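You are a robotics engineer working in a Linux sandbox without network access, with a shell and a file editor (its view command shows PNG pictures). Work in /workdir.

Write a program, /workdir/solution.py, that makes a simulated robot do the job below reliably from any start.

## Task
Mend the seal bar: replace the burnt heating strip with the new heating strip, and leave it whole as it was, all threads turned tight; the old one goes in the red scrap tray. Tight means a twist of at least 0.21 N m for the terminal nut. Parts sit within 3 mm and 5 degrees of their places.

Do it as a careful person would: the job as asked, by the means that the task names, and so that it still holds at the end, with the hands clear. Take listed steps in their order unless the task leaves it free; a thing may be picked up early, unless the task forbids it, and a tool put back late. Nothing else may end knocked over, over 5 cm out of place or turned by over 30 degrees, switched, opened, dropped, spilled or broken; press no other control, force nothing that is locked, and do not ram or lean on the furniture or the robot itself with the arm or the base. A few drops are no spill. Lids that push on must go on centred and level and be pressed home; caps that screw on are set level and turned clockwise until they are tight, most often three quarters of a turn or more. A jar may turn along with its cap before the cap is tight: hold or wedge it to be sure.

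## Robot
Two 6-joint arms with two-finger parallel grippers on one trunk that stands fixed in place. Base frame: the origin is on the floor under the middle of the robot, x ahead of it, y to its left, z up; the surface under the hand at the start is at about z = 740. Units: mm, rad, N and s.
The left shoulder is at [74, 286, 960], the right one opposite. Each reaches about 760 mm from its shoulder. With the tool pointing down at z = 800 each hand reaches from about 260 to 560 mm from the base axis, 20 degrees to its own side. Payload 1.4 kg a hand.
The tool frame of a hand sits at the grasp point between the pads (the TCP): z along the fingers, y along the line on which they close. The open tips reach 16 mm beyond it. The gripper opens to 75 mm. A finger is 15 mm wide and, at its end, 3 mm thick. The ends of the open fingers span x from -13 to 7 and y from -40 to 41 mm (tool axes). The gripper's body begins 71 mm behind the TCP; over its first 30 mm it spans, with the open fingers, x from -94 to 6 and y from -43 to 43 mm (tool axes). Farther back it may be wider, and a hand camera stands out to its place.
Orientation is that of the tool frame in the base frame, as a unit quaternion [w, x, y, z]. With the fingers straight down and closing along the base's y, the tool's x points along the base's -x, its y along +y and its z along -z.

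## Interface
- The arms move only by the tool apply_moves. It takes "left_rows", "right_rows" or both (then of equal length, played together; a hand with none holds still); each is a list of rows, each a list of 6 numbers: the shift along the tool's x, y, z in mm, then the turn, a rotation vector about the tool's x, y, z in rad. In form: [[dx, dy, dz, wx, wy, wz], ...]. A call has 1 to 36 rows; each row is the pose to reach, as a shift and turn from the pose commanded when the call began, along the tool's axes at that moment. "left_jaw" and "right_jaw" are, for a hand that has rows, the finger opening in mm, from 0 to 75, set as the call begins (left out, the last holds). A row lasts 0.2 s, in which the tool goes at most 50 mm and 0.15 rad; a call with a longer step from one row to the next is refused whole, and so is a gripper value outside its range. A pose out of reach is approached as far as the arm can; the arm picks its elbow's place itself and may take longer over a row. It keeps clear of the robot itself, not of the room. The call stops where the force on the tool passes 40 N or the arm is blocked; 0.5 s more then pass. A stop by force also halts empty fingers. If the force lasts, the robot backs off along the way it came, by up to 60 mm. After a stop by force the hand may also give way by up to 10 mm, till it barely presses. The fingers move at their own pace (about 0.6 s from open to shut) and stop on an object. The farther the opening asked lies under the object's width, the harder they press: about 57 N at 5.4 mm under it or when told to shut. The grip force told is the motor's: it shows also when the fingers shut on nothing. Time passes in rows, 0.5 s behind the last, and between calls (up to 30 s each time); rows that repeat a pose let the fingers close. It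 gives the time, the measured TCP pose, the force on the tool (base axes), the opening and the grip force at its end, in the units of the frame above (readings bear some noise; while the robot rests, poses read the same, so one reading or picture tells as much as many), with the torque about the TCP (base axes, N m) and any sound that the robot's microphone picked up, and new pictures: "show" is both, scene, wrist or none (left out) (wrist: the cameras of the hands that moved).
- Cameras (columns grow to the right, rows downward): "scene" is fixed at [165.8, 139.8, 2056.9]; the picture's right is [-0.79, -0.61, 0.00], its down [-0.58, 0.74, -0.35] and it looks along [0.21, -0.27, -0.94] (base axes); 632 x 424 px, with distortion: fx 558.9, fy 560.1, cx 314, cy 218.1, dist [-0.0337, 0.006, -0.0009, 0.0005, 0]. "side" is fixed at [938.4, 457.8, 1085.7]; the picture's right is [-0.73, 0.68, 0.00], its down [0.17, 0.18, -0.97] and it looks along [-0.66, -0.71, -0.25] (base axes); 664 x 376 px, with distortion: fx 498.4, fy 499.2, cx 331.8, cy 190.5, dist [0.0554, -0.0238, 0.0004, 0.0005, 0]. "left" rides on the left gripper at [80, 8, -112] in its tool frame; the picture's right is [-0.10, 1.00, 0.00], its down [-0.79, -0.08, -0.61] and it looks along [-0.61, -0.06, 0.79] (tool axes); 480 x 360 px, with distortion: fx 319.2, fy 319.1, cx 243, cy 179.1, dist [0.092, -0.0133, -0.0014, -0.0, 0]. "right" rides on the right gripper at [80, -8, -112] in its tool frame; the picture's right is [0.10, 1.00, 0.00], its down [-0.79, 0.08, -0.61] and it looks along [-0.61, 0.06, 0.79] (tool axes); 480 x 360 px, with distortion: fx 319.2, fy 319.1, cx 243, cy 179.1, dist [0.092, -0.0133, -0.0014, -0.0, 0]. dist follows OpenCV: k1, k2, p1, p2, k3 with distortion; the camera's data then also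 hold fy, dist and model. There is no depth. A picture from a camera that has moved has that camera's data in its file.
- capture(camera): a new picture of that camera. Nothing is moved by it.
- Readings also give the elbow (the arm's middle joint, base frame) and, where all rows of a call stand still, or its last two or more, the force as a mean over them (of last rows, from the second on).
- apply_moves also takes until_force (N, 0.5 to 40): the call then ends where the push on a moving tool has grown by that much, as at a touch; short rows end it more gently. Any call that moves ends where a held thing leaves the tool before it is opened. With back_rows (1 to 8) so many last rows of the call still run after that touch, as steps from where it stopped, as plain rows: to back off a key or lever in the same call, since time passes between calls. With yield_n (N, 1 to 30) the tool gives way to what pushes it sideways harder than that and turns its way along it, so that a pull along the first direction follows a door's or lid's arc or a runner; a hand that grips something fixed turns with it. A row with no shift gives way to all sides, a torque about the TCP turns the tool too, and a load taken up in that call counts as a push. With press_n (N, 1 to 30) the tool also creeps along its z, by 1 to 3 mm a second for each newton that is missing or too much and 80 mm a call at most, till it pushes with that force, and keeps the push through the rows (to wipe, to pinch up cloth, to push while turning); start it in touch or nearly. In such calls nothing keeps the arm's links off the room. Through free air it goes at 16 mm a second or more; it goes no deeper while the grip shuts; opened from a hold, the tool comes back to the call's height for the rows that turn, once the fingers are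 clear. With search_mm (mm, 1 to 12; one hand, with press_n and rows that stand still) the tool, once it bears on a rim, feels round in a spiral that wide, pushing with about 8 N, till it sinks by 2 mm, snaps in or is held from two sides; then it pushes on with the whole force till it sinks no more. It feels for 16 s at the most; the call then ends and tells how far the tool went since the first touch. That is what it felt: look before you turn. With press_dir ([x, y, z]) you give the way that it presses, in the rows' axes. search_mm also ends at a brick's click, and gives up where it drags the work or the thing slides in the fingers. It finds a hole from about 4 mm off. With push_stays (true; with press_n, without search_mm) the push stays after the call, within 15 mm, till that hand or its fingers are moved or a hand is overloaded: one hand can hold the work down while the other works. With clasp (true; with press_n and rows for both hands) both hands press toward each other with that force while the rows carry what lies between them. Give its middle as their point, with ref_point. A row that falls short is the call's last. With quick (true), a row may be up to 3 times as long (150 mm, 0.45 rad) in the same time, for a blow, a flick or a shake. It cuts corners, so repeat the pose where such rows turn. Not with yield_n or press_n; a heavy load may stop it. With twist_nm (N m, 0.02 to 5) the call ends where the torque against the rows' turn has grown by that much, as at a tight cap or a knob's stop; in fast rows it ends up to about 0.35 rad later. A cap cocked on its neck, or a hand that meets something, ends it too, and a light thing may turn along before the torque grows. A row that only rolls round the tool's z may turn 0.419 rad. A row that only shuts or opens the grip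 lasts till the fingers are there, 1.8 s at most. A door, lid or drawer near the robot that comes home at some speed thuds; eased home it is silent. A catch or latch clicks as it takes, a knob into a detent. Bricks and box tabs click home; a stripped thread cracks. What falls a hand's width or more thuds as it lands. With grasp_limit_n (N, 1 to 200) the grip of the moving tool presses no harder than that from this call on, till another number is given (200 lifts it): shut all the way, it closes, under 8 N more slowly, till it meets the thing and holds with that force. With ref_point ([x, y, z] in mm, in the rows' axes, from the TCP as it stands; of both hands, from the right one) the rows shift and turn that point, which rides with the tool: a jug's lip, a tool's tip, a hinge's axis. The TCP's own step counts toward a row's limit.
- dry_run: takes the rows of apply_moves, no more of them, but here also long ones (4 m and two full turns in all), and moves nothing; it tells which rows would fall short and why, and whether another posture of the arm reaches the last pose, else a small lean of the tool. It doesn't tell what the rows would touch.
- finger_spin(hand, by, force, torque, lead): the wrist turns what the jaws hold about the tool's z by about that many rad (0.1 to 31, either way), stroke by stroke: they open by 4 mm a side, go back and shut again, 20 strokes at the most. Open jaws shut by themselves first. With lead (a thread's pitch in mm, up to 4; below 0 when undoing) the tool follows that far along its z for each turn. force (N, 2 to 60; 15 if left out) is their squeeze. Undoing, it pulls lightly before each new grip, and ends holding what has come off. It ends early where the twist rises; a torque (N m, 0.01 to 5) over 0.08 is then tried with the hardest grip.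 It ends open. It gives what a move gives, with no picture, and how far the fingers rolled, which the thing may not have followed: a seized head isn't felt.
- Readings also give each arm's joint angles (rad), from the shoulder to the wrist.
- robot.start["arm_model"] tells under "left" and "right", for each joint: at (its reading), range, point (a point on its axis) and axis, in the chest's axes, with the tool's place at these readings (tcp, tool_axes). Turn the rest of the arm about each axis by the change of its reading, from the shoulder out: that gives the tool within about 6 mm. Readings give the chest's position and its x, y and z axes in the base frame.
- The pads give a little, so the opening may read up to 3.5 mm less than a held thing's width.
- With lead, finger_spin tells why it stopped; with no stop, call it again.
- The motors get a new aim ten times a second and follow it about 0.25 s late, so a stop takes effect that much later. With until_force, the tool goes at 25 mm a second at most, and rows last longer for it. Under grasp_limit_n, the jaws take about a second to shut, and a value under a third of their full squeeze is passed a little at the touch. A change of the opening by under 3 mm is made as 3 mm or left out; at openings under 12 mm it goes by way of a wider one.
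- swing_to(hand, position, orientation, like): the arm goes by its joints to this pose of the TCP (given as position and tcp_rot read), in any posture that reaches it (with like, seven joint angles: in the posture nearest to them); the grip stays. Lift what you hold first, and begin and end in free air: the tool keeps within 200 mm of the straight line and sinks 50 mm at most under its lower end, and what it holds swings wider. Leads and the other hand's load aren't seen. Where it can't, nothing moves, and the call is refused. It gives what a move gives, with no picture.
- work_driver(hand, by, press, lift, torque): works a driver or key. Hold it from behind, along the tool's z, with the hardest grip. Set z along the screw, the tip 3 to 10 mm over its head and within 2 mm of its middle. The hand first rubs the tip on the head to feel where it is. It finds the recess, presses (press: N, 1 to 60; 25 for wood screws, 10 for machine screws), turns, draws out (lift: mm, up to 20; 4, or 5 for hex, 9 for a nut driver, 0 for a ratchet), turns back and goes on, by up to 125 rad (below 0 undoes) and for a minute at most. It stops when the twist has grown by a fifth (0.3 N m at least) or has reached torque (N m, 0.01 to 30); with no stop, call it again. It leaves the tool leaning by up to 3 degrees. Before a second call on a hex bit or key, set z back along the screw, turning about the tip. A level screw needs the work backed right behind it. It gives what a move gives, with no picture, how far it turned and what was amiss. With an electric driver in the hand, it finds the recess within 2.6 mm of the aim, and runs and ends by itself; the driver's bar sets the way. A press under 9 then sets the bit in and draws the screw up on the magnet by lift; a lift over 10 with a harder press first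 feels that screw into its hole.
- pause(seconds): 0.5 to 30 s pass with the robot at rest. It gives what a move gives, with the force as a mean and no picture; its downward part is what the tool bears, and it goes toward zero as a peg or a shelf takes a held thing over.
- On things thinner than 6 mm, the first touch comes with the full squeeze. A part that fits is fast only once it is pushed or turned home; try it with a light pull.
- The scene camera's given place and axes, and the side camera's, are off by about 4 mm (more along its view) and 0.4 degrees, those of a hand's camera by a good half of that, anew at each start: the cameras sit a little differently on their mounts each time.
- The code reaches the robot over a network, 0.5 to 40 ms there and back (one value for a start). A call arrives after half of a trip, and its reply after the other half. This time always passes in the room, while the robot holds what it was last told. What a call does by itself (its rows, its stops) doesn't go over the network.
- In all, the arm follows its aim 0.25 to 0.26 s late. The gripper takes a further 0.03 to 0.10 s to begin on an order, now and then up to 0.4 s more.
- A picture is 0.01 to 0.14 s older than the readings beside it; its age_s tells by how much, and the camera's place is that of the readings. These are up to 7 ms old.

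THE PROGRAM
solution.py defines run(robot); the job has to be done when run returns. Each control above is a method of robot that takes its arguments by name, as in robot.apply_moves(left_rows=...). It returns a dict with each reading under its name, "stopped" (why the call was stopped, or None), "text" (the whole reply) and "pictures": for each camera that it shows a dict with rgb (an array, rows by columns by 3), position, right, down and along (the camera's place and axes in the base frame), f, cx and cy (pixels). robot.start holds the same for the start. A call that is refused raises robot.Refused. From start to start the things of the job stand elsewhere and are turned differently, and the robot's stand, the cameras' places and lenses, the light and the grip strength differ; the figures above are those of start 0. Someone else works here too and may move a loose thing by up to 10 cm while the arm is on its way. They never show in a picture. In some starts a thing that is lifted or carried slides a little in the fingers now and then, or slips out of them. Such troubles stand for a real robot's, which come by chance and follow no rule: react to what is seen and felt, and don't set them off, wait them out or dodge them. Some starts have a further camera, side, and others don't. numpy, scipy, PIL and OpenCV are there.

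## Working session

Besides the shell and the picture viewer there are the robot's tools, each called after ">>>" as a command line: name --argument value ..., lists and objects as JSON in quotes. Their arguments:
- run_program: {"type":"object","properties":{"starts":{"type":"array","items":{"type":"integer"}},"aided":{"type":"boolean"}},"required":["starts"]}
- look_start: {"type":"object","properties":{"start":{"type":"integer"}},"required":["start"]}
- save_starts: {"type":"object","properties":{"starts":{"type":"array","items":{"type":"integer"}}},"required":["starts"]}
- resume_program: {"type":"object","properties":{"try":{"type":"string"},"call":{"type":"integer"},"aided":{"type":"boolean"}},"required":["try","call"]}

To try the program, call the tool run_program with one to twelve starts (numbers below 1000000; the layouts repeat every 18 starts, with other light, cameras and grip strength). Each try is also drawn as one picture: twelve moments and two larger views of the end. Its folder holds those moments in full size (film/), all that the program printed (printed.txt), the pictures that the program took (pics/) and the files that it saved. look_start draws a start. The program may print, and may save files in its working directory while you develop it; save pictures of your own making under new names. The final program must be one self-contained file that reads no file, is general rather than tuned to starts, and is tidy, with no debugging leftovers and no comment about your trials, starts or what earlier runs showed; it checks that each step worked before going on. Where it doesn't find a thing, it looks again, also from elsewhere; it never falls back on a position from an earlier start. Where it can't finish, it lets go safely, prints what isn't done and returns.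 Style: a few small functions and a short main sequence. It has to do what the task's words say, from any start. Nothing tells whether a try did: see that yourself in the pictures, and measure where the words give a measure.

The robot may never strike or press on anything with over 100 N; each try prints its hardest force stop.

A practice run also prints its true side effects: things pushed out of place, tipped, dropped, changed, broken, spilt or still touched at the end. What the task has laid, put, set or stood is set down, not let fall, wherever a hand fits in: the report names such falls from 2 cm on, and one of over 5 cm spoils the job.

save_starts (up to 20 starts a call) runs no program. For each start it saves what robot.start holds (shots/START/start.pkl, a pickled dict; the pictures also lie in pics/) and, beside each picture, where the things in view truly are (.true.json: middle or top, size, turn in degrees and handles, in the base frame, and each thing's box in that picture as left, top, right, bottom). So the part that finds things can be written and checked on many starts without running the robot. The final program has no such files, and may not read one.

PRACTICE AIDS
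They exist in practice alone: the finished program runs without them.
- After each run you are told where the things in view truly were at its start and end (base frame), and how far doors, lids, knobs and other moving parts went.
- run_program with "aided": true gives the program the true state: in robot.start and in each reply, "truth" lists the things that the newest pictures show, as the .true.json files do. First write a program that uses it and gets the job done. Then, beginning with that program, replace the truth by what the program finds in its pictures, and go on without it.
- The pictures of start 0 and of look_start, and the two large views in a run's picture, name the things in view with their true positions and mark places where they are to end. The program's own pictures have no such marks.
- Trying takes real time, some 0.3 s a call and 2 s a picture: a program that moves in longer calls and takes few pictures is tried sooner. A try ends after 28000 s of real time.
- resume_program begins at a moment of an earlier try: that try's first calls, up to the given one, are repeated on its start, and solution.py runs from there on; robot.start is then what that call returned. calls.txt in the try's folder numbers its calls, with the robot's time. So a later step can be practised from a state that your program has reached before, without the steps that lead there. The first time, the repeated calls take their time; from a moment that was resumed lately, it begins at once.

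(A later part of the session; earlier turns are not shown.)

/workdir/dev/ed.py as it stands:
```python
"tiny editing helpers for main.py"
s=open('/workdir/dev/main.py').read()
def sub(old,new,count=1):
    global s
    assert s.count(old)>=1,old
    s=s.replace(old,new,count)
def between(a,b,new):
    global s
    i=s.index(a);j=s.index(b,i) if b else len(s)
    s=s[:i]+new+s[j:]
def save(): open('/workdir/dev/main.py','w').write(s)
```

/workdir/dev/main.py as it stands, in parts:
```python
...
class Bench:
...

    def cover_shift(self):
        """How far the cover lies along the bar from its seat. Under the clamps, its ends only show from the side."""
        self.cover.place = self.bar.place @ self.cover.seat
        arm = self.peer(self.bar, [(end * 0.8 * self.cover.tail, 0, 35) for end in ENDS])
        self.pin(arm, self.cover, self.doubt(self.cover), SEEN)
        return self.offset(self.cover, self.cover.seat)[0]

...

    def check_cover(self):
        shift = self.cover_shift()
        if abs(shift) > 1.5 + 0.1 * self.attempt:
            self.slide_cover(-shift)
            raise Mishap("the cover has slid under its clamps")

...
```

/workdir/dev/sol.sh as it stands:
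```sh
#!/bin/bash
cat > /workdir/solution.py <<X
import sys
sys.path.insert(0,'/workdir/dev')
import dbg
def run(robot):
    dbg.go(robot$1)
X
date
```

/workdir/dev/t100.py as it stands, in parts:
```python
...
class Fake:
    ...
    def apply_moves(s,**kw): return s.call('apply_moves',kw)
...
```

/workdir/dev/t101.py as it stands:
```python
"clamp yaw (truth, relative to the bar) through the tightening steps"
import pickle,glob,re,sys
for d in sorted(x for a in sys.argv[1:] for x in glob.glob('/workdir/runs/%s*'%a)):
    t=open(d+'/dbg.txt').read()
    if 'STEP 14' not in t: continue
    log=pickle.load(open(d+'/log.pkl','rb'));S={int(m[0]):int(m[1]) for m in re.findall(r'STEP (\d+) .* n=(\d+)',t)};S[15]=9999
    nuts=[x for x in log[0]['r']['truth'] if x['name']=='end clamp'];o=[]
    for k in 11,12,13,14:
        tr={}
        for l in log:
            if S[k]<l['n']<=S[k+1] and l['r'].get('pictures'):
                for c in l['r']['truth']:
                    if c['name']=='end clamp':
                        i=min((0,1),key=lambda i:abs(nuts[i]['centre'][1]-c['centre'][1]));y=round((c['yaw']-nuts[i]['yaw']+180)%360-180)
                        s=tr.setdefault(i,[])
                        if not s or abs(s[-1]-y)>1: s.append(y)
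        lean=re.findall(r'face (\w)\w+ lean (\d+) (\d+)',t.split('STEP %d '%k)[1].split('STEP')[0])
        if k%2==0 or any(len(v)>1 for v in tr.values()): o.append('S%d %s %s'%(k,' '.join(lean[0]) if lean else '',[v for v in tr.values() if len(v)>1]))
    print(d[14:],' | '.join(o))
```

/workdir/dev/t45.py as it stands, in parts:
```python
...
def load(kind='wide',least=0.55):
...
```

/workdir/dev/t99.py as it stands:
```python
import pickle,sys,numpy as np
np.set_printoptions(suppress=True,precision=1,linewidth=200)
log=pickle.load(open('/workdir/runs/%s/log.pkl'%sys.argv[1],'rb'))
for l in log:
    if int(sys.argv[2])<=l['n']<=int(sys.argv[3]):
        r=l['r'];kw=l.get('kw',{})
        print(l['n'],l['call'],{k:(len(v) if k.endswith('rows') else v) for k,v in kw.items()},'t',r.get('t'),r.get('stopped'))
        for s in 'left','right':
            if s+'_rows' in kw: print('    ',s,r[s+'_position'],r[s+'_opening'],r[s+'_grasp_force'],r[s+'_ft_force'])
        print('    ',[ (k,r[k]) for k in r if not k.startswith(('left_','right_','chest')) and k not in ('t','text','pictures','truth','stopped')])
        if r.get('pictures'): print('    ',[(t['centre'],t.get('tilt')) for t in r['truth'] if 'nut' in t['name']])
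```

>>> run_program --starts '[70000,70001,70004,70007,70008,70010]' --aided true

```text
start 70000: the program ran to its end; ended at 1200 s after 450 calls; force stops 0; side effects: none; picture: runs/078_start70000/film.png
truly, at the start (base frame, mm): new heating strip middle [479.0, -227.0, 756.0], turned -141.0 degrees; non-stick cover middle [368.0, -206.0, 775.0], turned -135.0 degrees; end clamp middle [475.0, -99.0, 787.0], turned -135.0 degrees; end clamp middle [262.0, -312.0, 787.0], turned 45.0 degrees; terminal nut middle [480.0, -94.0, 802.0], turned -135.0 degrees; terminal nut middle [257.0, -318.0, 802.0], turned -135.0 degrees; burnt heating strip middle [368.0, -206.0, 778.0], turned -135.0 degrees; scrap top [359.0, -60.0, 744.0], turned -137.0 degrees; red scrap tray middle [359.0, -60.0, 752.0], turned -137.0 degrees; seal bar middle [368.0, -206.0, 775.0], turned -135.0 degrees; leaflet middle [519.0, -480.0, 873.0], turned -136.0 degrees; strip rest middle [495.0, -247.0, 747.0], turned -141.0 degrees; figure seven type block middle [104.0, -596.0, 761.0], turned -135.0 degrees; type tray middle [16.0, -544.0, 746.0], turned -135.0 degrees
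truly, at the end (base frame, mm): new heating strip middle [369.0, -206.0, 778.0], turned -135.0 degrees; non-stick cover middle [370.0, -206.0, 775.0], turned -135.0 degrees; end clamp middle [476.0, -100.0, 787.0], turned -136.0 degrees; end clamp middle [262.0, -313.0, 787.0], turned 44.0 degrees; terminal nut middle [481.0, -94.0, 802.0], turned 148.0 degrees; terminal nut middle [256.0, -317.0, 802.0], turned -68.0 degrees; burnt heating strip middle [360.0, -63.0, 746.0], turned -137.0 degrees; scrap top [361.0, -62.0, 744.0], turned -137.0 degrees; figure eight type block middle [57.0, -549.0, 761.0], turned -135.0 degrees; figure six type block middle [10.0, -503.0, 761.0], turned -135.0 degrees; figure seven type block middle [104.0, -596.0, 761.0], turned -135.0 degrees; figure two type block middle [22.0, -585.0, 761.0], turned -135.0 degrees; slash type block middle [-25.0, -538.0, 761.0], turned -135.0 degrees; type tray middle [16.0, -544.0, 746.0], turned -135.0 degrees; figure four type block middle [68.0, -631.0, 761.0], turned -135.0 degrees; frame nut middle [-155.0, -531.0, 748.0], turned 45.0 degrees

start 70001: the program ran to its end; ended at 1248 s after 471 calls; force stops 0; side effects: none; picture: runs/078_start70001/film.png
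truly, at the start (base frame, mm): new heating strip middle [405.0, -215.0, 756.0], turned -137.0 degrees; non-stick cover middle [368.0, -135.0, 775.0], turned -135.0 degrees; end clamp middle [475.0, -29.0, 787.0], turned -135.0 degrees; end clamp middle [262.0, -242.0, 787.0], turned 45.0 degrees; terminal nut middle [480.0, -23.0, 802.0], turned -135.0 degrees; terminal nut middle [257.0, -247.0, 802.0], turned -135.0 degrees; burnt heating strip middle [368.0, -135.0, 778.0], turned -135.0 degrees; scrap top [309.0, -32.0, 744.0], turned -131.0 degrees; red scrap tray middle [309.0, -32.0, 752.0], turned -131.0 degrees; strip rest middle [422.0, -233.0, 747.0], turned -137.0 degrees; seal bar middle [368.0, -135.0, 775.0], turned -135.0 degrees; leaflet middle [639.0, -287.0, 873.0], turned -133.0 degrees; figure seven type block middle [104.0, -525.0, 761.0], turned -135.0 degrees; figure eight type block middle [57.0, -479.0, 761.0], turned -135.0 degrees; type tray middle [16.0, -473.0, 746.0], turned -135.0 degrees
truly, at the end (base frame, mm): new heating strip middle [368.0, -136.0, 778.0], turned -135.0 degrees; non-stick cover middle [367.0, -136.0, 775.0], turned -135.0 degrees; end clamp middle [475.0, -29.0, 787.0], turned -136.0 degrees; end clamp middle [261.0, -242.0, 787.0], turned 45.0 degrees; terminal nut middle [480.0, -24.0, 802.0], turned 168.0 degrees; terminal nut middle [256.0, -247.0, 802.0], turned -178.0 degrees; burnt heating strip middle [306.0, -34.0, 746.0], turned -131.0 degrees; scrap top [304.0, -29.0, 744.0], turned -130.0 degrees; figure eight type block middle [57.0, -479.0, 761.0], turned -135.0 degrees; figure seven type block middle [104.0, -525.0, 761.0], turned -135.0 degrees; figure two type block middle [22.0, -514.0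, 761.0], turned -135.0 degrees; figure four type block middle [68.0, -561.0, 761.0], turned -135.0 degrees; type tray middle [16.0, -473.0, 746.0], turned -135.0 degrees; type holder middle [-169.0, -658.0, 761.0], turned -135.0 degrees; clamp frame middle [-67.0, -761.0, 750.0], turned -135.0 degrees; red scrap tray middle [304.0, -29.0, 752.0], turned -130.0 degrees
the cover has slid under its clamps

start 70004: the program ran to its end; ended at 1315 s after 479 calls; force stops 0; side effects: none; picture: runs/078_start70004/film.png
truly, at the start (base frame, mm): new heating strip middle [434.0, -194.0, 756.0], turned -136.0 degrees; non-stick cover middle [368.0, -135.0, 775.0], turned -135.0 degrees; end clamp middle [475.0, -29.0, 787.0], turned -135.0 degrees; end clamp middle [262.0, -242.0, 787.0], turned 45.0 degrees; terminal nut middle [480.0, -23.0, 802.0], turned -135.0 degrees; terminal nut middle [257.0, -247.0, 802.0], turned -135.0 degrees; scrap top [300.0, -38.0, 744.0], turned -140.0 degrees; seal bar middle [368.0, -135.0, 775.0], turned -135.0 degrees; red scrap tray middle [300.0, -38.0, 752.0], turned -140.0 degrees; strip rest middle [452.0, -212.0, 747.0], turned -136.0 degrees; leaflet middle [638.0, -306.0, 873.0], turned -145.0 degrees; figure eight type block middle [57.0, -479.0, 761.0], turned -135.0 degrees
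truly, at the end (base frame, mm): new heating strip middle [368.0, -135.0, 778.0], turned -135.0 degrees; non-stick cover middle [368.0, -136.0, 775.0], turned -135.0 degrees; end clamp middle [476.0, -29.0, 787.0], turned -137.0 degrees; end clamp middle [262.0, -242.0, 787.0], turned 46.0 degrees; terminal nut middle [481.0, -24.0, 802.0], turned 130.0 degrees; terminal nut middle [256.0, -246.0, 802.0], turned 177.0 degrees; burnt heating strip middle [300.0, -40.0, 746.0], turned -140.0 degrees; scrap top [302.0, -41.0, 744.0], turned -140.0 degrees; figure eight type block middle [57.0, -479.0, 761.0], turned -135.0 degrees; figure seven type block middle [104.0, -525.0, 761.0], turned -135.0 degrees; figure two type block middle [22.0, -514.0, 761.0], turned -135.0 degrees; figure four type block middle [68.0, -561.0, 761.0], turned -135.0 degrees; slash type block middle [-25.0, -467.0, 761.0], turned -135.0 degrees; type tray middle [16.0, -473.0, 746.0], turned -135.0 degrees; type holder middle [-169.0, -658.0, 761.0], turned -135.0 degrees; clamp frame middle [-67.0, -761.0, 750.0], turned -135.0 degrees

start 70007: the program ran to its end; ended at 1569 s after 621 calls; force stops 0; side effects: none; picture: runs/078_start70007/film.png
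truly, at the start (base frame, mm): new heating strip middle [436.0, 104.0, 756.0], turned -92.0 degrees; non-stick cover middle [356.0, 115.0, 775.0], turned -90.0 degrees; end clamp middle [356.0, 265.0, 787.0], turned -90.0 degrees; end clamp middle [356.0, -35.0, 787.0], turned 90.0 degrees; terminal nut middle [356.0, 273.0, 802.0], turned -90.0 degrees; terminal nut middle [356.0, -43.0, 802.0], turned -90.0 degrees; scrap top [238.0, -4.0, 744.0], turned -79.0 degrees; red scrap tray middle [238.0, -4.0, 752.0], turned -79.0 degrees; seal bar middle [356.0, 115.0, 775.0], turned -90.0 degrees; strip rest middle [461.0, 104.0, 747.0], turned -92.0 degrees; figure six type block middle [313.0, -348.0, 761.0], turned -90.0 degrees; figure eight type block middle [379.0, -348.0, 761.0], turned -90.0 degrees; leaflet middle [659.0, 156.0, 873.0], turned -89.0 degrees; type tray middle [346.0, -373.0, 746.0], turned -90.0 degrees; figure seven type block middle [445.0, -348.0, 761.0], turned -90.0 degrees
truly, at the end (base frame, mm): new heating strip middle [357.0, 115.0, 778.0], turned -90.0 degrees; non-stick cover middle [357.0, 114.0, 775.0], turned -90.0 degrees; end clamp middle [356.0, 266.0, 787.0], turned -89.0 degrees; end clamp middle [356.0, -36.0, 787.0], turned 91.0 degrees; terminal nut middle [357.0, 273.0, 802.0], turned -152.0 degrees; terminal nut middle [356.0, -43.0, 802.0], turned -162.0 degrees; burnt heating strip middle [241.0, -2.0, 746.0], turned -79.0 degrees; scrap top [244.0, -3.0, 744.0], turned -78.0 degrees; frame nut middle [216.0, -485.0, 748.0], turned 90.0 degrees; seal bar middle [356.0, 115.0, 775.0], turned -90.0 degrees; slash type block middle [313.0, -398.0, 761.0], turned -90.0 degrees; figure six type block middle [313.0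, -348.0, 761.0], turned -90.0 degrees; strip rest middle [461.0, 104.0, 747.0], turned -92.0 degrees; type holder middle [346.0, -635.0, 761.0], turned -90.0 degrees; red scrap tray middle [244.0, -3.0, 752.0], turned -78.0 degrees; type tray middle [346.0, -373.0, 746.0], turned -90.0 degrees
the end clamp does not go on
the clamp has turned under the nut
the clamp has turned under the nut

start 70008: the program ran to its end; ended at 1403 s after 561 calls; force stops 0; side effects: none; picture: runs/078_start70008/film.png
truly, at the start (base frame, mm): new heating strip middle [537.0, -245.0, 756.0], turned -132.0 degrees; non-stick cover middle [510.0, -135.0, 775.0], turned -135.0 degrees; end clamp middle [616.0, -29.0, 787.0], turned -135.0 degrees; end clamp middle [403.0, -242.0, 787.0], turned 45.0 degrees; terminal nut middle [622.0, -23.0, 802.0], turned -135.0 degrees; terminal nut middle [398.0, -247.0, 802.0], turned -135.0 degrees; scrap top [457.0, 7.0, 744.0], turned -137.0 degrees; seal bar middle [510.0, -135.0, 775.0], turned -135.0 degrees; figure six type block middle [152.0, -432.0, 761.0], turned -135.0 degrees; dash type block middle [105.0, -385.0, 761.0], turned -135.0 degrees; strip rest middle [556.0, -261.0, 747.0], turned -132.0 degrees; figure eight type block middle [199.0, -479.0, 761.0], turned -135.0 degrees; red scrap tray middle [457.0, 7.0, 752.0], turned -137.0 degrees; type tray middle [158.0, -473.0, 746.0], turned -135.0 degrees; figure seven type block middle [245.0, -525.0, 761.0], turned -135.0 degrees; slash type block middle [117.0, -467.0, 761.0], turned -135.0 degrees
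truly, at the end (base frame, mm): new heating strip middle [511.0, -135.0, 778.0], turned -135.0 degrees; non-stick cover middle [510.0, -135.0, 775.0], turned -135.0 degrees; end clamp middle [618.0, -29.0, 787.0], turned -134.0 degrees; end clamp middle [403.0, -241.0, 787.0], turned 45.0 degrees; terminal nut middle [622.0, -24.0, 802.0], turned 14.0 degrees; terminal nut middle [398.0, -246.0, 802.0], turned 173.0 degrees; burnt heating strip middle [463.0, 9.0, 746.0], turned -136.0 degrees; scrap top [459.0, 8.0, 744.0], turned -137.0 degrees; slash type block middle [117.0, -467.0, 761.0], turned -135.0 degrees; figure two type block middle [163.0, -514.0, 761.0], turned -135.0 degrees; figure six type block middle [152.0, -432.0, 761.0], turned -135.0 degrees; dash type block middle [105.0, -385.0, 761.0], turned -135.0 degrees; figure eight type block middle [199.0, -479.0, 761.0], turned -135.0 degrees; type tray middle [158.0, -473.0, 746.0], turned -135.0 degrees; figure four type block middle [210.0, -561.0, 761.0], turned -135.0 degrees; figure seven type block middle [245.0, -525.0, 761.0], turned -135.0 degrees
the terminal nut does not go down

start 70010: the program ran to its end; ended at 1448 s after 559 calls; force stops 0; side effects: none; picture: runs/078_start70010/film.png
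truly, at the start (base frame, mm): new heating strip middle [470.0, -163.0, 756.0], turned -134.0 degrees; non-stick cover middle [439.0, -64.0, 775.0], turned -135.0 degrees; end clamp middle [546.0, 42.0, 787.0], turned -135.0 degrees; end clamp middle [333.0, -171.0, 787.0], turned 45.0 degrees; terminal nut middle [551.0, 47.0, 802.0], turned -135.0 degrees; terminal nut middle [327.0, -176.0, 802.0], turned -135.0 degrees; scrap top [409.0, 74.0, 744.0], turned -138.0 degrees; red scrap tray middle [409.0, 74.0, 752.0], turned -138.0 degrees; seal bar middle [439.0, -64.0, 775.0], turned -135.0 degrees; strip rest middle [488.0, -181.0, 747.0], turned -134.0 degrees; figure seven type block middle [175.0, -455.0, 761.0], turned -135.0 degrees; type tray middle [87.0, -402.0, 746.0], turned -135.0 degrees; leaflet middle [662.0, -247.0, 873.0], turned -134.0 degrees; figure four type block middle [139.0, -490.0, 761.0], turned -135.0 degrees
truly, at the end (base frame, mm): new heating strip middle [439.0, -64.0, 778.0], turned -135.0 degrees; non-stick cover middle [440.0, -64.0, 775.0], turned -135.0 degrees; end clamp middle [546.0, 43.0, 787.0], turned -137.0 degrees; end clamp middle [333.0, -171.0, 787.0], turned 44.0 degrees; terminal nut middle [551.0, 47.0, 802.0], turned 119.0 degrees; terminal nut middle [327.0, -176.0, 802.0], turned 171.0 degrees; burnt heating strip middle [409.0, 72.0, 746.0], turned -138.0 degrees; scrap top [408.0, 76.0, 744.0], turned -138.0 degrees; figure four type block middle [139.0, -490.0, 761.0], turned -135.0 degrees; figure seven type block middle [175.0, -455.0, 761.0], turned -135.0 degrees; type tray middle [87.0, -402.0, 746.0], turned -135.0 degrees; type holder middle [-98.0, -588.0, 761.0], turned -135.0 degrees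; clamp frame middle [4.0, -690.0, 750.0], turned -135.0 degrees; red scrap tray middle [408.0, 76.0, 752.0], turned -138.0 degrees; leaflet middle [145.0, -831.0, 873.0], turned -135.0 degrees
the cover is not midway between the studs
the clamp has turned under the nut
```

```bash
cd /workdir && for d in runs/078_*; do echo $d; grep -h "SHIFT\|MISHAP\|Error" $d/dbg.txt; done | cut -c1-150; python dev/t103.py 078 | cut -c1-120; python dev/t101.py 078
```

```text
runs/078_start70000
  SHIFT 449 0.7 true [ 0.7 -0.7 -0. ] right cam [100.6 208.4 183. ]
runs/078_start70001
  SHIFT 454 2.7 true [ 1.4 -0.  -0. ] right cam [ 74.8 204.5 180.2]
  MISHAP 466 the cover has slid under its clamps check_cover<persist
  SHIFT 470 -0.2 true [-0.7  0.7 -0. ] right cam [ 75.7 204.7 176. ]
runs/078_start70004
  SHIFT 478 -1.0 true [-0.7 -0.7  0. ] right cam [ 72.3 208.  178.6]
runs/078_start70007
  MISHAP 345 the end clamp does not go on sink<descend<thread<transfer<deliver<refit<persist
  MISHAP 450 the clamp has turned under the nut tighten<persist
  MISHAP 571 the clamp has turned under the nut tighten<persist
  SHIFT 620 0.5 true [1. 1. 0.] left cam [  77.8 -179.7  201.9]
runs/078_start70008
  MISHAP 367 the terminal nut does not go down descend<thread<transfer<deliver<refit<persist
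  SHIFT 560 -0.1 true [0. 0. 0.] right cam [-201.2  182.6  177.8]
runs/078_start70010
  MISHAP 271 the cover is not midway between the studs thread<transfer<deliver<refit<persist
  MISHAP 514 the clamp has turned under the nut tighten<persist
  SHIFT 558 0.3 true [ 0.7 -0.7 -0. ] right cam [-134.7  207.7  177.4]
078_start70007 S 12 433 dyaw -16 dist 31 jaw 0.0 rows 22 nut [803.0] cov [0. 1. 0.] []
078_start70007 S 12 473 dyaw 16 dist 14 jaw 0.0 rows 6 nut [803.0] cov [ 0. -1.  1.] []
078_start70010 S 12 414 dyaw -8 dist 317 jaw 0.0 rows 19 nut [804.0] cov [1. 0. 0.] []
078_start70010 S 14 534 dyaw 7 dist 7 jaw 0.0 rows 4 nut [802.0] cov [ 1. -2.  0.] []
078_start70000 S12 r 12 19 [] | S14 r 0 19 []
078_start70001 S12 r 22 19 [] | S14 r 0 19 []
078_start70004 S11  [[0, -2]] | S12 r 22 19 [] | S14 r 0 19 []
078_start70007 S12 r 0 19 [[0, 3], [0, -16, 2]] | S14 l 0 19 [[3, 1]]
078_start70008 S12 r 45 9 [] | S14 r 0 19 []
078_start70010 S12 l 38 17 [[-1, -7]] | S14 r 0 19 [[-7, 0]]
```

```bash
cd /workdir && python - <<'E'
import glob,cv2,numpy as np,os
t=[]
for n in (452,472,479,517,541,548,572,591,599):
    f=glob.glob('runs/075_start70010/pics/%d_*.png'%n)[0]
    im=cv2.imread(f)[0:150,140:360];im=cv2.resize((255*(im/255)**.55).astype(np.uint8),None,fx=2,fy=2,interpolation=cv2.INTER_CUBIC);cv2.putText(im,os.path.basename(f)[:5],(3,14),0,.5,(0,255,255),1);t.append(im)
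cv2.imwrite('view/a.jpg',np.vstack([np.hstack(t[i:i+3]) for i in range(0,len(t),3)]))
E
sed -n '395,600p' runs/075_start70010/calls.txt | awk '{printf "%s:%s%s ",$1,substr($4,1,1),(NR>1?sprintf("%.1f",$2-p):""); p=$2}'
```

```text
395:a 396:a4.8 397:a1.7 398:a0.7 399:a0.8 400:a0.7 401:a0.8 402:a0.7 403:a0.7 404:a2.0 405:c0.0 406:a3.0 407:a2.6 408:c0.0 409:a3.2 410:c0.0 411:a3.3 412:c0.0 413:a2.1 414:c0.0 415:a2.5 416:a1.9 417:a4.6 418:a2.8 419:c0.0 420:a1.5 421:a3.4 422:a4.1 423:a3.6 424:c0.0 425:a3.6 426:c0.0 427:a3.5 428:a2.0 429:a0.8 430:a1.9 431:c0.0 432:a3.7 433:a5.6 434:a1.9 435:a4.1 436:c0.0 437:a3.6 438:c0.0 439:a3.2 440:c0.0 441:a1.3 442:c0.1 443:a1.8 444:a4.7 445:a1.4 446:a0.7 447:a2.8 448:c0.0 449:a3.9 450:c0.1 451:a3.7 452:c0.0 453:a3.3 454:c0.0 455:a1.7 456:c0.0 457:a1.8 458:a1.9 459:a6.0 460:a0.7 461:a0.7 462:a1.0 463:a0.7 464:a0.8 465:a0.7 466:a0.7 467:a2.0 468:c0.0 469:a3.5 470:a4.8 471:c0.0 472:a3.1 473:c0.0 474:a3.1 475:c0.0 476:a2.1 477:c0.0 478:a2.1 479:a2.2 480:a4.2 481:a4.5 482:a4.1 483:a2.0 484:c0.0 485:a1.5 486:a3.2 487:a4.4 488:a3.2 489:c0.0 490:a4.0 491:c0.0 492:a3.4 493:c0.0 494:a3.2 495:a1.5 496:a0.8 497:a1.9 498:c0.1 499:a3.6 500:a5.8 501:a1.9 502:a4.0 503:c0.0 504:a3.8 505:c0.0 506:a3.2 507:c0.0 508:a1.6 509:c0.0 510:a1.8 511:a4.6 512:a4.8 513:a4.9 514:a0.7 515:a0.8 516:a0.7 517:a0.7 518:a0.8 519:a0.7 520:a1.9 521:c0.1 522:a3.2 523:a1.2 524:a4.4 525:c0.1 526:a3.2 527:c0.0 528:a3.3 529:c0.0 530:a2.1 531:c0.0 532:a2.0 533:a4.8 534:a2.0 535:c0.0 536:a1.7 537:a3.6 538:a4.1 539:a3.6 540:c0.0 541:a3.1 542:c0.0 543:a3.2 544:a1.8 545:a0.7 546:a2.0 547:c0.0 548:a3.4 549:a5.6 550:a1.9 551:a4.1 552:c0.0 553:a3.8 554:c0.1 555:a3.3 556:c0.0 557:a1.5 558:c0.0 559:a1.5 560:a5.1 561:a1.3 562:a1.2 563:a2.2 564:c0.0 565:a3.8 566:c0.1 567:a3.2 568:c0.0 569:a1.6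 570:c0.0 571:a1.8 572:a5.4 573:a0.9 574:a0.8 575:a0.7 576:a0.7 577:a0.8 578:a0.7 579:a0.8 580:a0.7 581:a0.7 582:a2.4 583:c0.0 584:a3.8 585:a3.3 586:a3.5 587:a2.3 588:c0.1 589:a1.4 590:c0.0 591:a1.3 592:a1.3 593:a3.2 594:c0.0 595:a2.6 596:c0.0 597:a1.7 598:c0.1 599:a2.6 600:a1.9 
```

View /workdir/view/a.jpg

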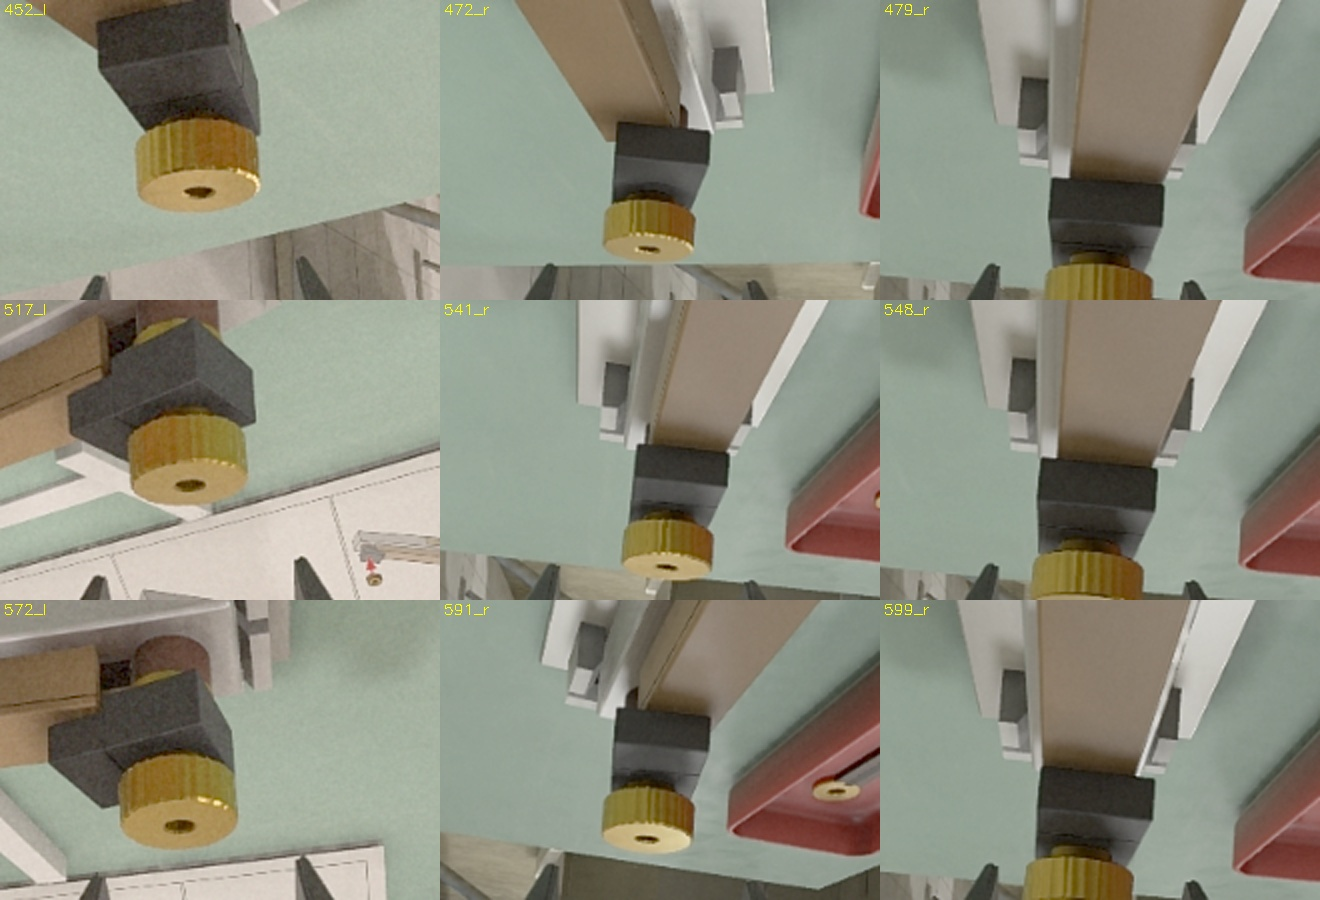

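```bash
cd /workdir && cat > dev/piece.py <<'E'
import pickle,numpy as np
def show(tag,r):
    print(tag,[(t['name'][:3],t['centre'],t['yaw']) for t in r['truth'] if t['name'][:3] in('end','sea','non')],[r[k] for k in r if k.endswith(('opening','ft_force'))][2:],r['stopped'])
def go(robot,run,n,cut):
    kw=[l['kw'] for l in pickle.load(open(f'/workdir/runs/{run}/log.pkl','rb')) if l['n']==n][0];s='left' if 'left_rows' in kw else 'right'
    show('before',robot.start)
    kw[s+'_rows']=kw[s+'_rows'][:cut];show('after',robot.apply_moves(**kw))
E
cat > solution.py <<'E'
import sys
sys.path.insert(0,'/workdir/dev')
import piece
def run(robot):
    piece.go(robot,'066_start3006',335,4)
E
python dev/t99.py 066_start3006 333 336 | cut -c1-300; python - <<'E'
import pickle,numpy as np
np.set_printoptions(suppress=True,precision=2,linewidth=200)
kw=[l['kw'] for l in pickle.load(open('/workdir/runs/066_start3006/log.pkl','rb')) if l['n']==335][0];print(np.array(kw['right_rows'])[:5])
E
```

```text
333 capture {'camera': 'right'} t None None
     [('taken', '')]
     [([551.0, -94.0, 808.0], 0), ([302.0, -406.0, 748.0], 0)]
334 apply_moves {'right_rows': 4} t 746.3 None
     right [549.9, -98.6, 824.0] 44.3 0.0 [4.3, 0.9, -0.3]
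     [("right joints allow a turn about the tool's z of", [0.698, -0.698])]
335 apply_moves {'right_rows': 19, 'right_jaw': 0.0, 'twist_nm': 0.2} t 750.9 None
     right [552.9, -93.1, 823.5] 26.8 57.1 [-4.6, -3.3, 0.0]
     [("right joints allow a turn about the tool's z of", [0.698, -0.698])]
336 apply_moves {'right_rows': 20, 'right_jaw': 40.0} t 755.7 None
     right [549.2, -101.8, 817.6] 39.8 0.1 [-8.7, 0.1, 0.2]
     [("right joints allow a turn about the tool's z of", [0.524, -0.698])]
[[-0.    0.    0.    0.    0.    0.  ]
 [ 0.32  0.28  1.6   0.09 -0.01  0.1 ]
 [-0.04  0.68  2.04  0.17 -0.01  0.21]
 [-0.34  1.    2.47  0.25 -0.02  0.32]
 [-0.62  1.28  2.89  0.33 -0.02  0.42]]
```

```bash
cd /workdir && sed -i "s/'066_start3006',335,4/'074_start4005',347,3/" solution.py && cat solution.py | tail -1
```

```text
    piece.go(robot,'074_start4005',347,3)
```

>>> resume_program --try "074_start4005" --call 346 --aided true

```text
start 4005: the program ran to its end; ended at 865 s after 1 calls; force stops 0; side effects: sb nut is still touched; picture: runs/079_start4005/film.png
truly, at the start (base frame, mm): new heating strip middle [503.0, -250.0, 756.0], turned -136.0 degrees; non-stick cover middle [368.0, -206.0, 775.0], turned -135.0 degrees; end clamp middle [475.0, -99.0, 787.0], turned -135.0 degrees; end clamp middle [262.0, -312.0, 787.0], turned 45.0 degrees; terminal nut middle [480.0, -94.0, 802.0], turned -135.0 degrees; terminal nut middle [257.0, -318.0, 802.0], turned -135.0 degrees; scrap top [343.0, -47.0, 744.0], turned -142.0 degrees; seal bar middle [368.0, -206.0, 775.0], turned -135.0 degrees; red scrap tray middle [343.0, -47.0, 752.0], turned -142.0 degrees; strip rest middle [520.0, -267.0, 747.0], turned -136.0 degrees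; leaflet middle [673.0, -358.0, 873.0], turned -136.0 degrees; figure eight type block middle [57.0, -549.0, 761.0], turned -135.0 degrees; figure seven type block middle [104.0, -596.0, 761.0], turned -135.0 degrees
truly, at the end (base frame, mm): new heating strip middle [368.0, -206.0, 778.0], turned -135.0 degrees; non-stick cover middle [368.0, -206.0, 775.0], turned -135.0 degrees; end clamp middle [475.0, -99.0, 787.0], turned -135.0 degrees; end clamp middle [262.0, -314.0, 787.0], turned 45.0 degrees; terminal nut middle [480.0, -95.0, 806.0], turned 141.0 degrees; terminal nut middle [311.0, -486.0, 748.0], turned 65.0 degrees; burnt heating strip middle [345.0, -51.0, 746.0], turned -143.0 degrees; scrap top [345.0, -50.0, 744.0], turned -143.0 degrees; red scrap tray middle [345.0, -50.0, 752.0], turned -143.0 degrees; seal bar middle [368.0, -206.0, 775.0], turned -135.0 degrees; strip rest middle [520.0, -267.0, 747.0], turned -136.0 degrees; leaflet middle [673.0, -358.0, 873.0], turned -136.0 degrees
before [('non', [368.0, -206.0, 775.0], -135.0), ('end', [475.0, -99.0, 787.0], -135.0), ('end', [262.0, -314.0, 787.0], 45.0), ('sea', [368.0, -206.0, 775.0], -135.0)] [[-5.5, -2.7, 0.6], 39.9] None
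after [('non', [368.0, -206.0, 775.0], -135.0), ('end', [475.0, -99.0, 787.0], -135.0), ('end', [262.0, -314.0, 787.0], 45.0), ('sea', [368.0, -206.0, 775.0], -135.0)] [[-1.5, -0.8, 0.1], 26.2] None
```

```bash
cd /workdir && sed -i "s/347,3)/347,22)/" solution.py && tail -1 solution.py
```

```text
    piece.go(robot,'074_start4005',347,22)
```

>>> resume_program --try "074_start4005" --call 346 --aided true

```text
start 4005: the program ran to its end; ended at 871 s after 1 calls; force stops 0; side effects: sb nut is still touched; picture: runs/080_start4005/film.png
truly, at the start (base frame, mm): new heating strip middle [503.0, -250.0, 756.0], turned -136.0 degrees; non-stick cover middle [368.0, -206.0, 775.0], turned -135.0 degrees; end clamp middle [475.0, -99.0, 787.0], turned -135.0 degrees; end clamp middle [262.0, -312.0, 787.0], turned 45.0 degrees; terminal nut middle [480.0, -94.0, 802.0], turned -135.0 degrees; terminal nut middle [257.0, -318.0, 802.0], turned -135.0 degrees; scrap top [343.0, -47.0, 744.0], turned -142.0 degrees; seal bar middle [368.0, -206.0, 775.0], turned -135.0 degrees; red scrap tray middle [343.0, -47.0, 752.0], turned -142.0 degrees; strip rest middle [520.0, -267.0, 747.0], turned -136.0 degrees; leaflet middle [673.0, -358.0, 873.0], turned -136.0 degrees; figure eight type block middle [57.0, -549.0, 761.0], turned -135.0 degrees; figure seven type block middle [104.0, -596.0, 761.0], turned -135.0 degrees
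truly, at the end (base frame, mm): new heating strip middle [368.0, -206.0, 778.0], turned -135.0 degrees; non-stick cover middle [368.0, -206.0, 775.0], turned -135.0 degrees; end clamp middle [475.0, -99.0, 787.0], turned -135.0 degrees; end clamp middle [262.0, -314.0, 787.0], turned 45.0 degrees; terminal nut middle [480.0, -95.0, 805.0], turned 4.0 degrees; terminal nut middle [311.0, -486.0, 748.0], turned 65.0 degrees; burnt heating strip middle [345.0, -51.0, 746.0], turned -143.0 degrees; scrap top [345.0, -50.0, 744.0], turned -143.0 degrees; red scrap tray middle [345.0, -50.0, 752.0], turned -143.0 degrees; seal bar middle [368.0, -206.0, 775.0], turned -135.0 degrees; strip rest middle [520.0, -267.0, 747.0], turned -136.0 degrees; leaflet middle [673.0, -358.0, 873.0], turned -136.0 degrees
before [('non', [368.0, -206.0, 775.0], -135.0), ('end', [475.0, -99.0, 787.0], -135.0), ('end', [262.0, -314.0, 787.0], 45.0), ('sea', [368.0, -206.0, 775.0], -135.0)] [[-5.5, -2.7, 0.6], 39.9] None
after [('non', [368.0, -206.0, 775.0], -135.0), ('end', [475.0, -99.0, 787.0], -135.0), ('end', [262.0, -314.0, 787.0], 45.0), ('sea', [368.0, -206.0, 775.0], -135.0)] [[0.5, 1.6, 0.3], 26.2] None
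```

```bash
cd /workdir/dev && cat > e1.py <<'E'
from ed import *
sub('''    def cover_shift(self):''','''    # ------------------------------------------------------------ the cover under its clamps

    def cover_shift(self):''')
sub('''        """How far the cover lies along the bar from its seat. Under the clamps, its ends only show from the side."""''','''        """How far the cover lies along the bar from its seat. Its ends only show from the side."""''')
sub('''    def check_cover(self):
''','''    def check_cover(self):
        """Slides the cover back if it has moved while the nuts were turned; it is then checked anew."""
''')
save()
E
python e1.py && awk 'length>120' main.py; diff main_075.py main.py; ./sol.sh
```

```text
1409a1410,1443
>     # ------------------------------------------------------------ the cover under its clamps
> 
>     def cover_shift(self):
>         """How far the cover lies along the bar from its seat. Its ends only show from the side."""
>         self.cover.place = self.bar.place @ self.cover.seat
>         arm = self.peer(self.bar, [(end * 0.8 * self.cover.tail, 0, 35) for end in ENDS])
>         self.pin(arm, self.cover, self.doubt(self.cover), SEEN)
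>         return self.offset(self.cover, self.cover.seat)[0]
> 
>     def slide_cover(self, by):
>         """Takes the cover beside a clamp and slides it along the bar till the hand is seen to have gone so far."""
>         def along():
>             self.look(arm)
>             return (inv(self.bar.place) @ arm.where())[0, 3]
> 
>         _, arm, grip, turn, _ = self.plan(self.cover, self.bar, [self.cover.seat @ turn for turn in self.cover.turns])
>         self.approach(arm, self.cover, turn @ flat(17) @ grip)
>         arm.move(jaw=0)
>         end, goal = along() + by, arm.where()
>         for _ in range(4):
>             goal = pose(by * self.bar.place[:3, 0]) @ goal
>             arm.move(goal)
>             by = end - along()
>             if abs(by) < 0.6:
>                 break
>         self.let_go(arm, self.cover)
> 
>     def check_cover(self):
>         """Slides the cover back if it has moved while the nuts were turned; it is then checked anew."""
>         shift = self.cover_shift()
>         if abs(shift) > 1.5 + 0.1 * self.attempt:
>             self.slide_cover(-shift)
>             raise Mishap("the cover has slid under its clamps")
> 
1569c1603
<     return steps
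---
>     return steps + [("check the cover", bench.check_cover)]
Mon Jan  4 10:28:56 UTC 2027
```

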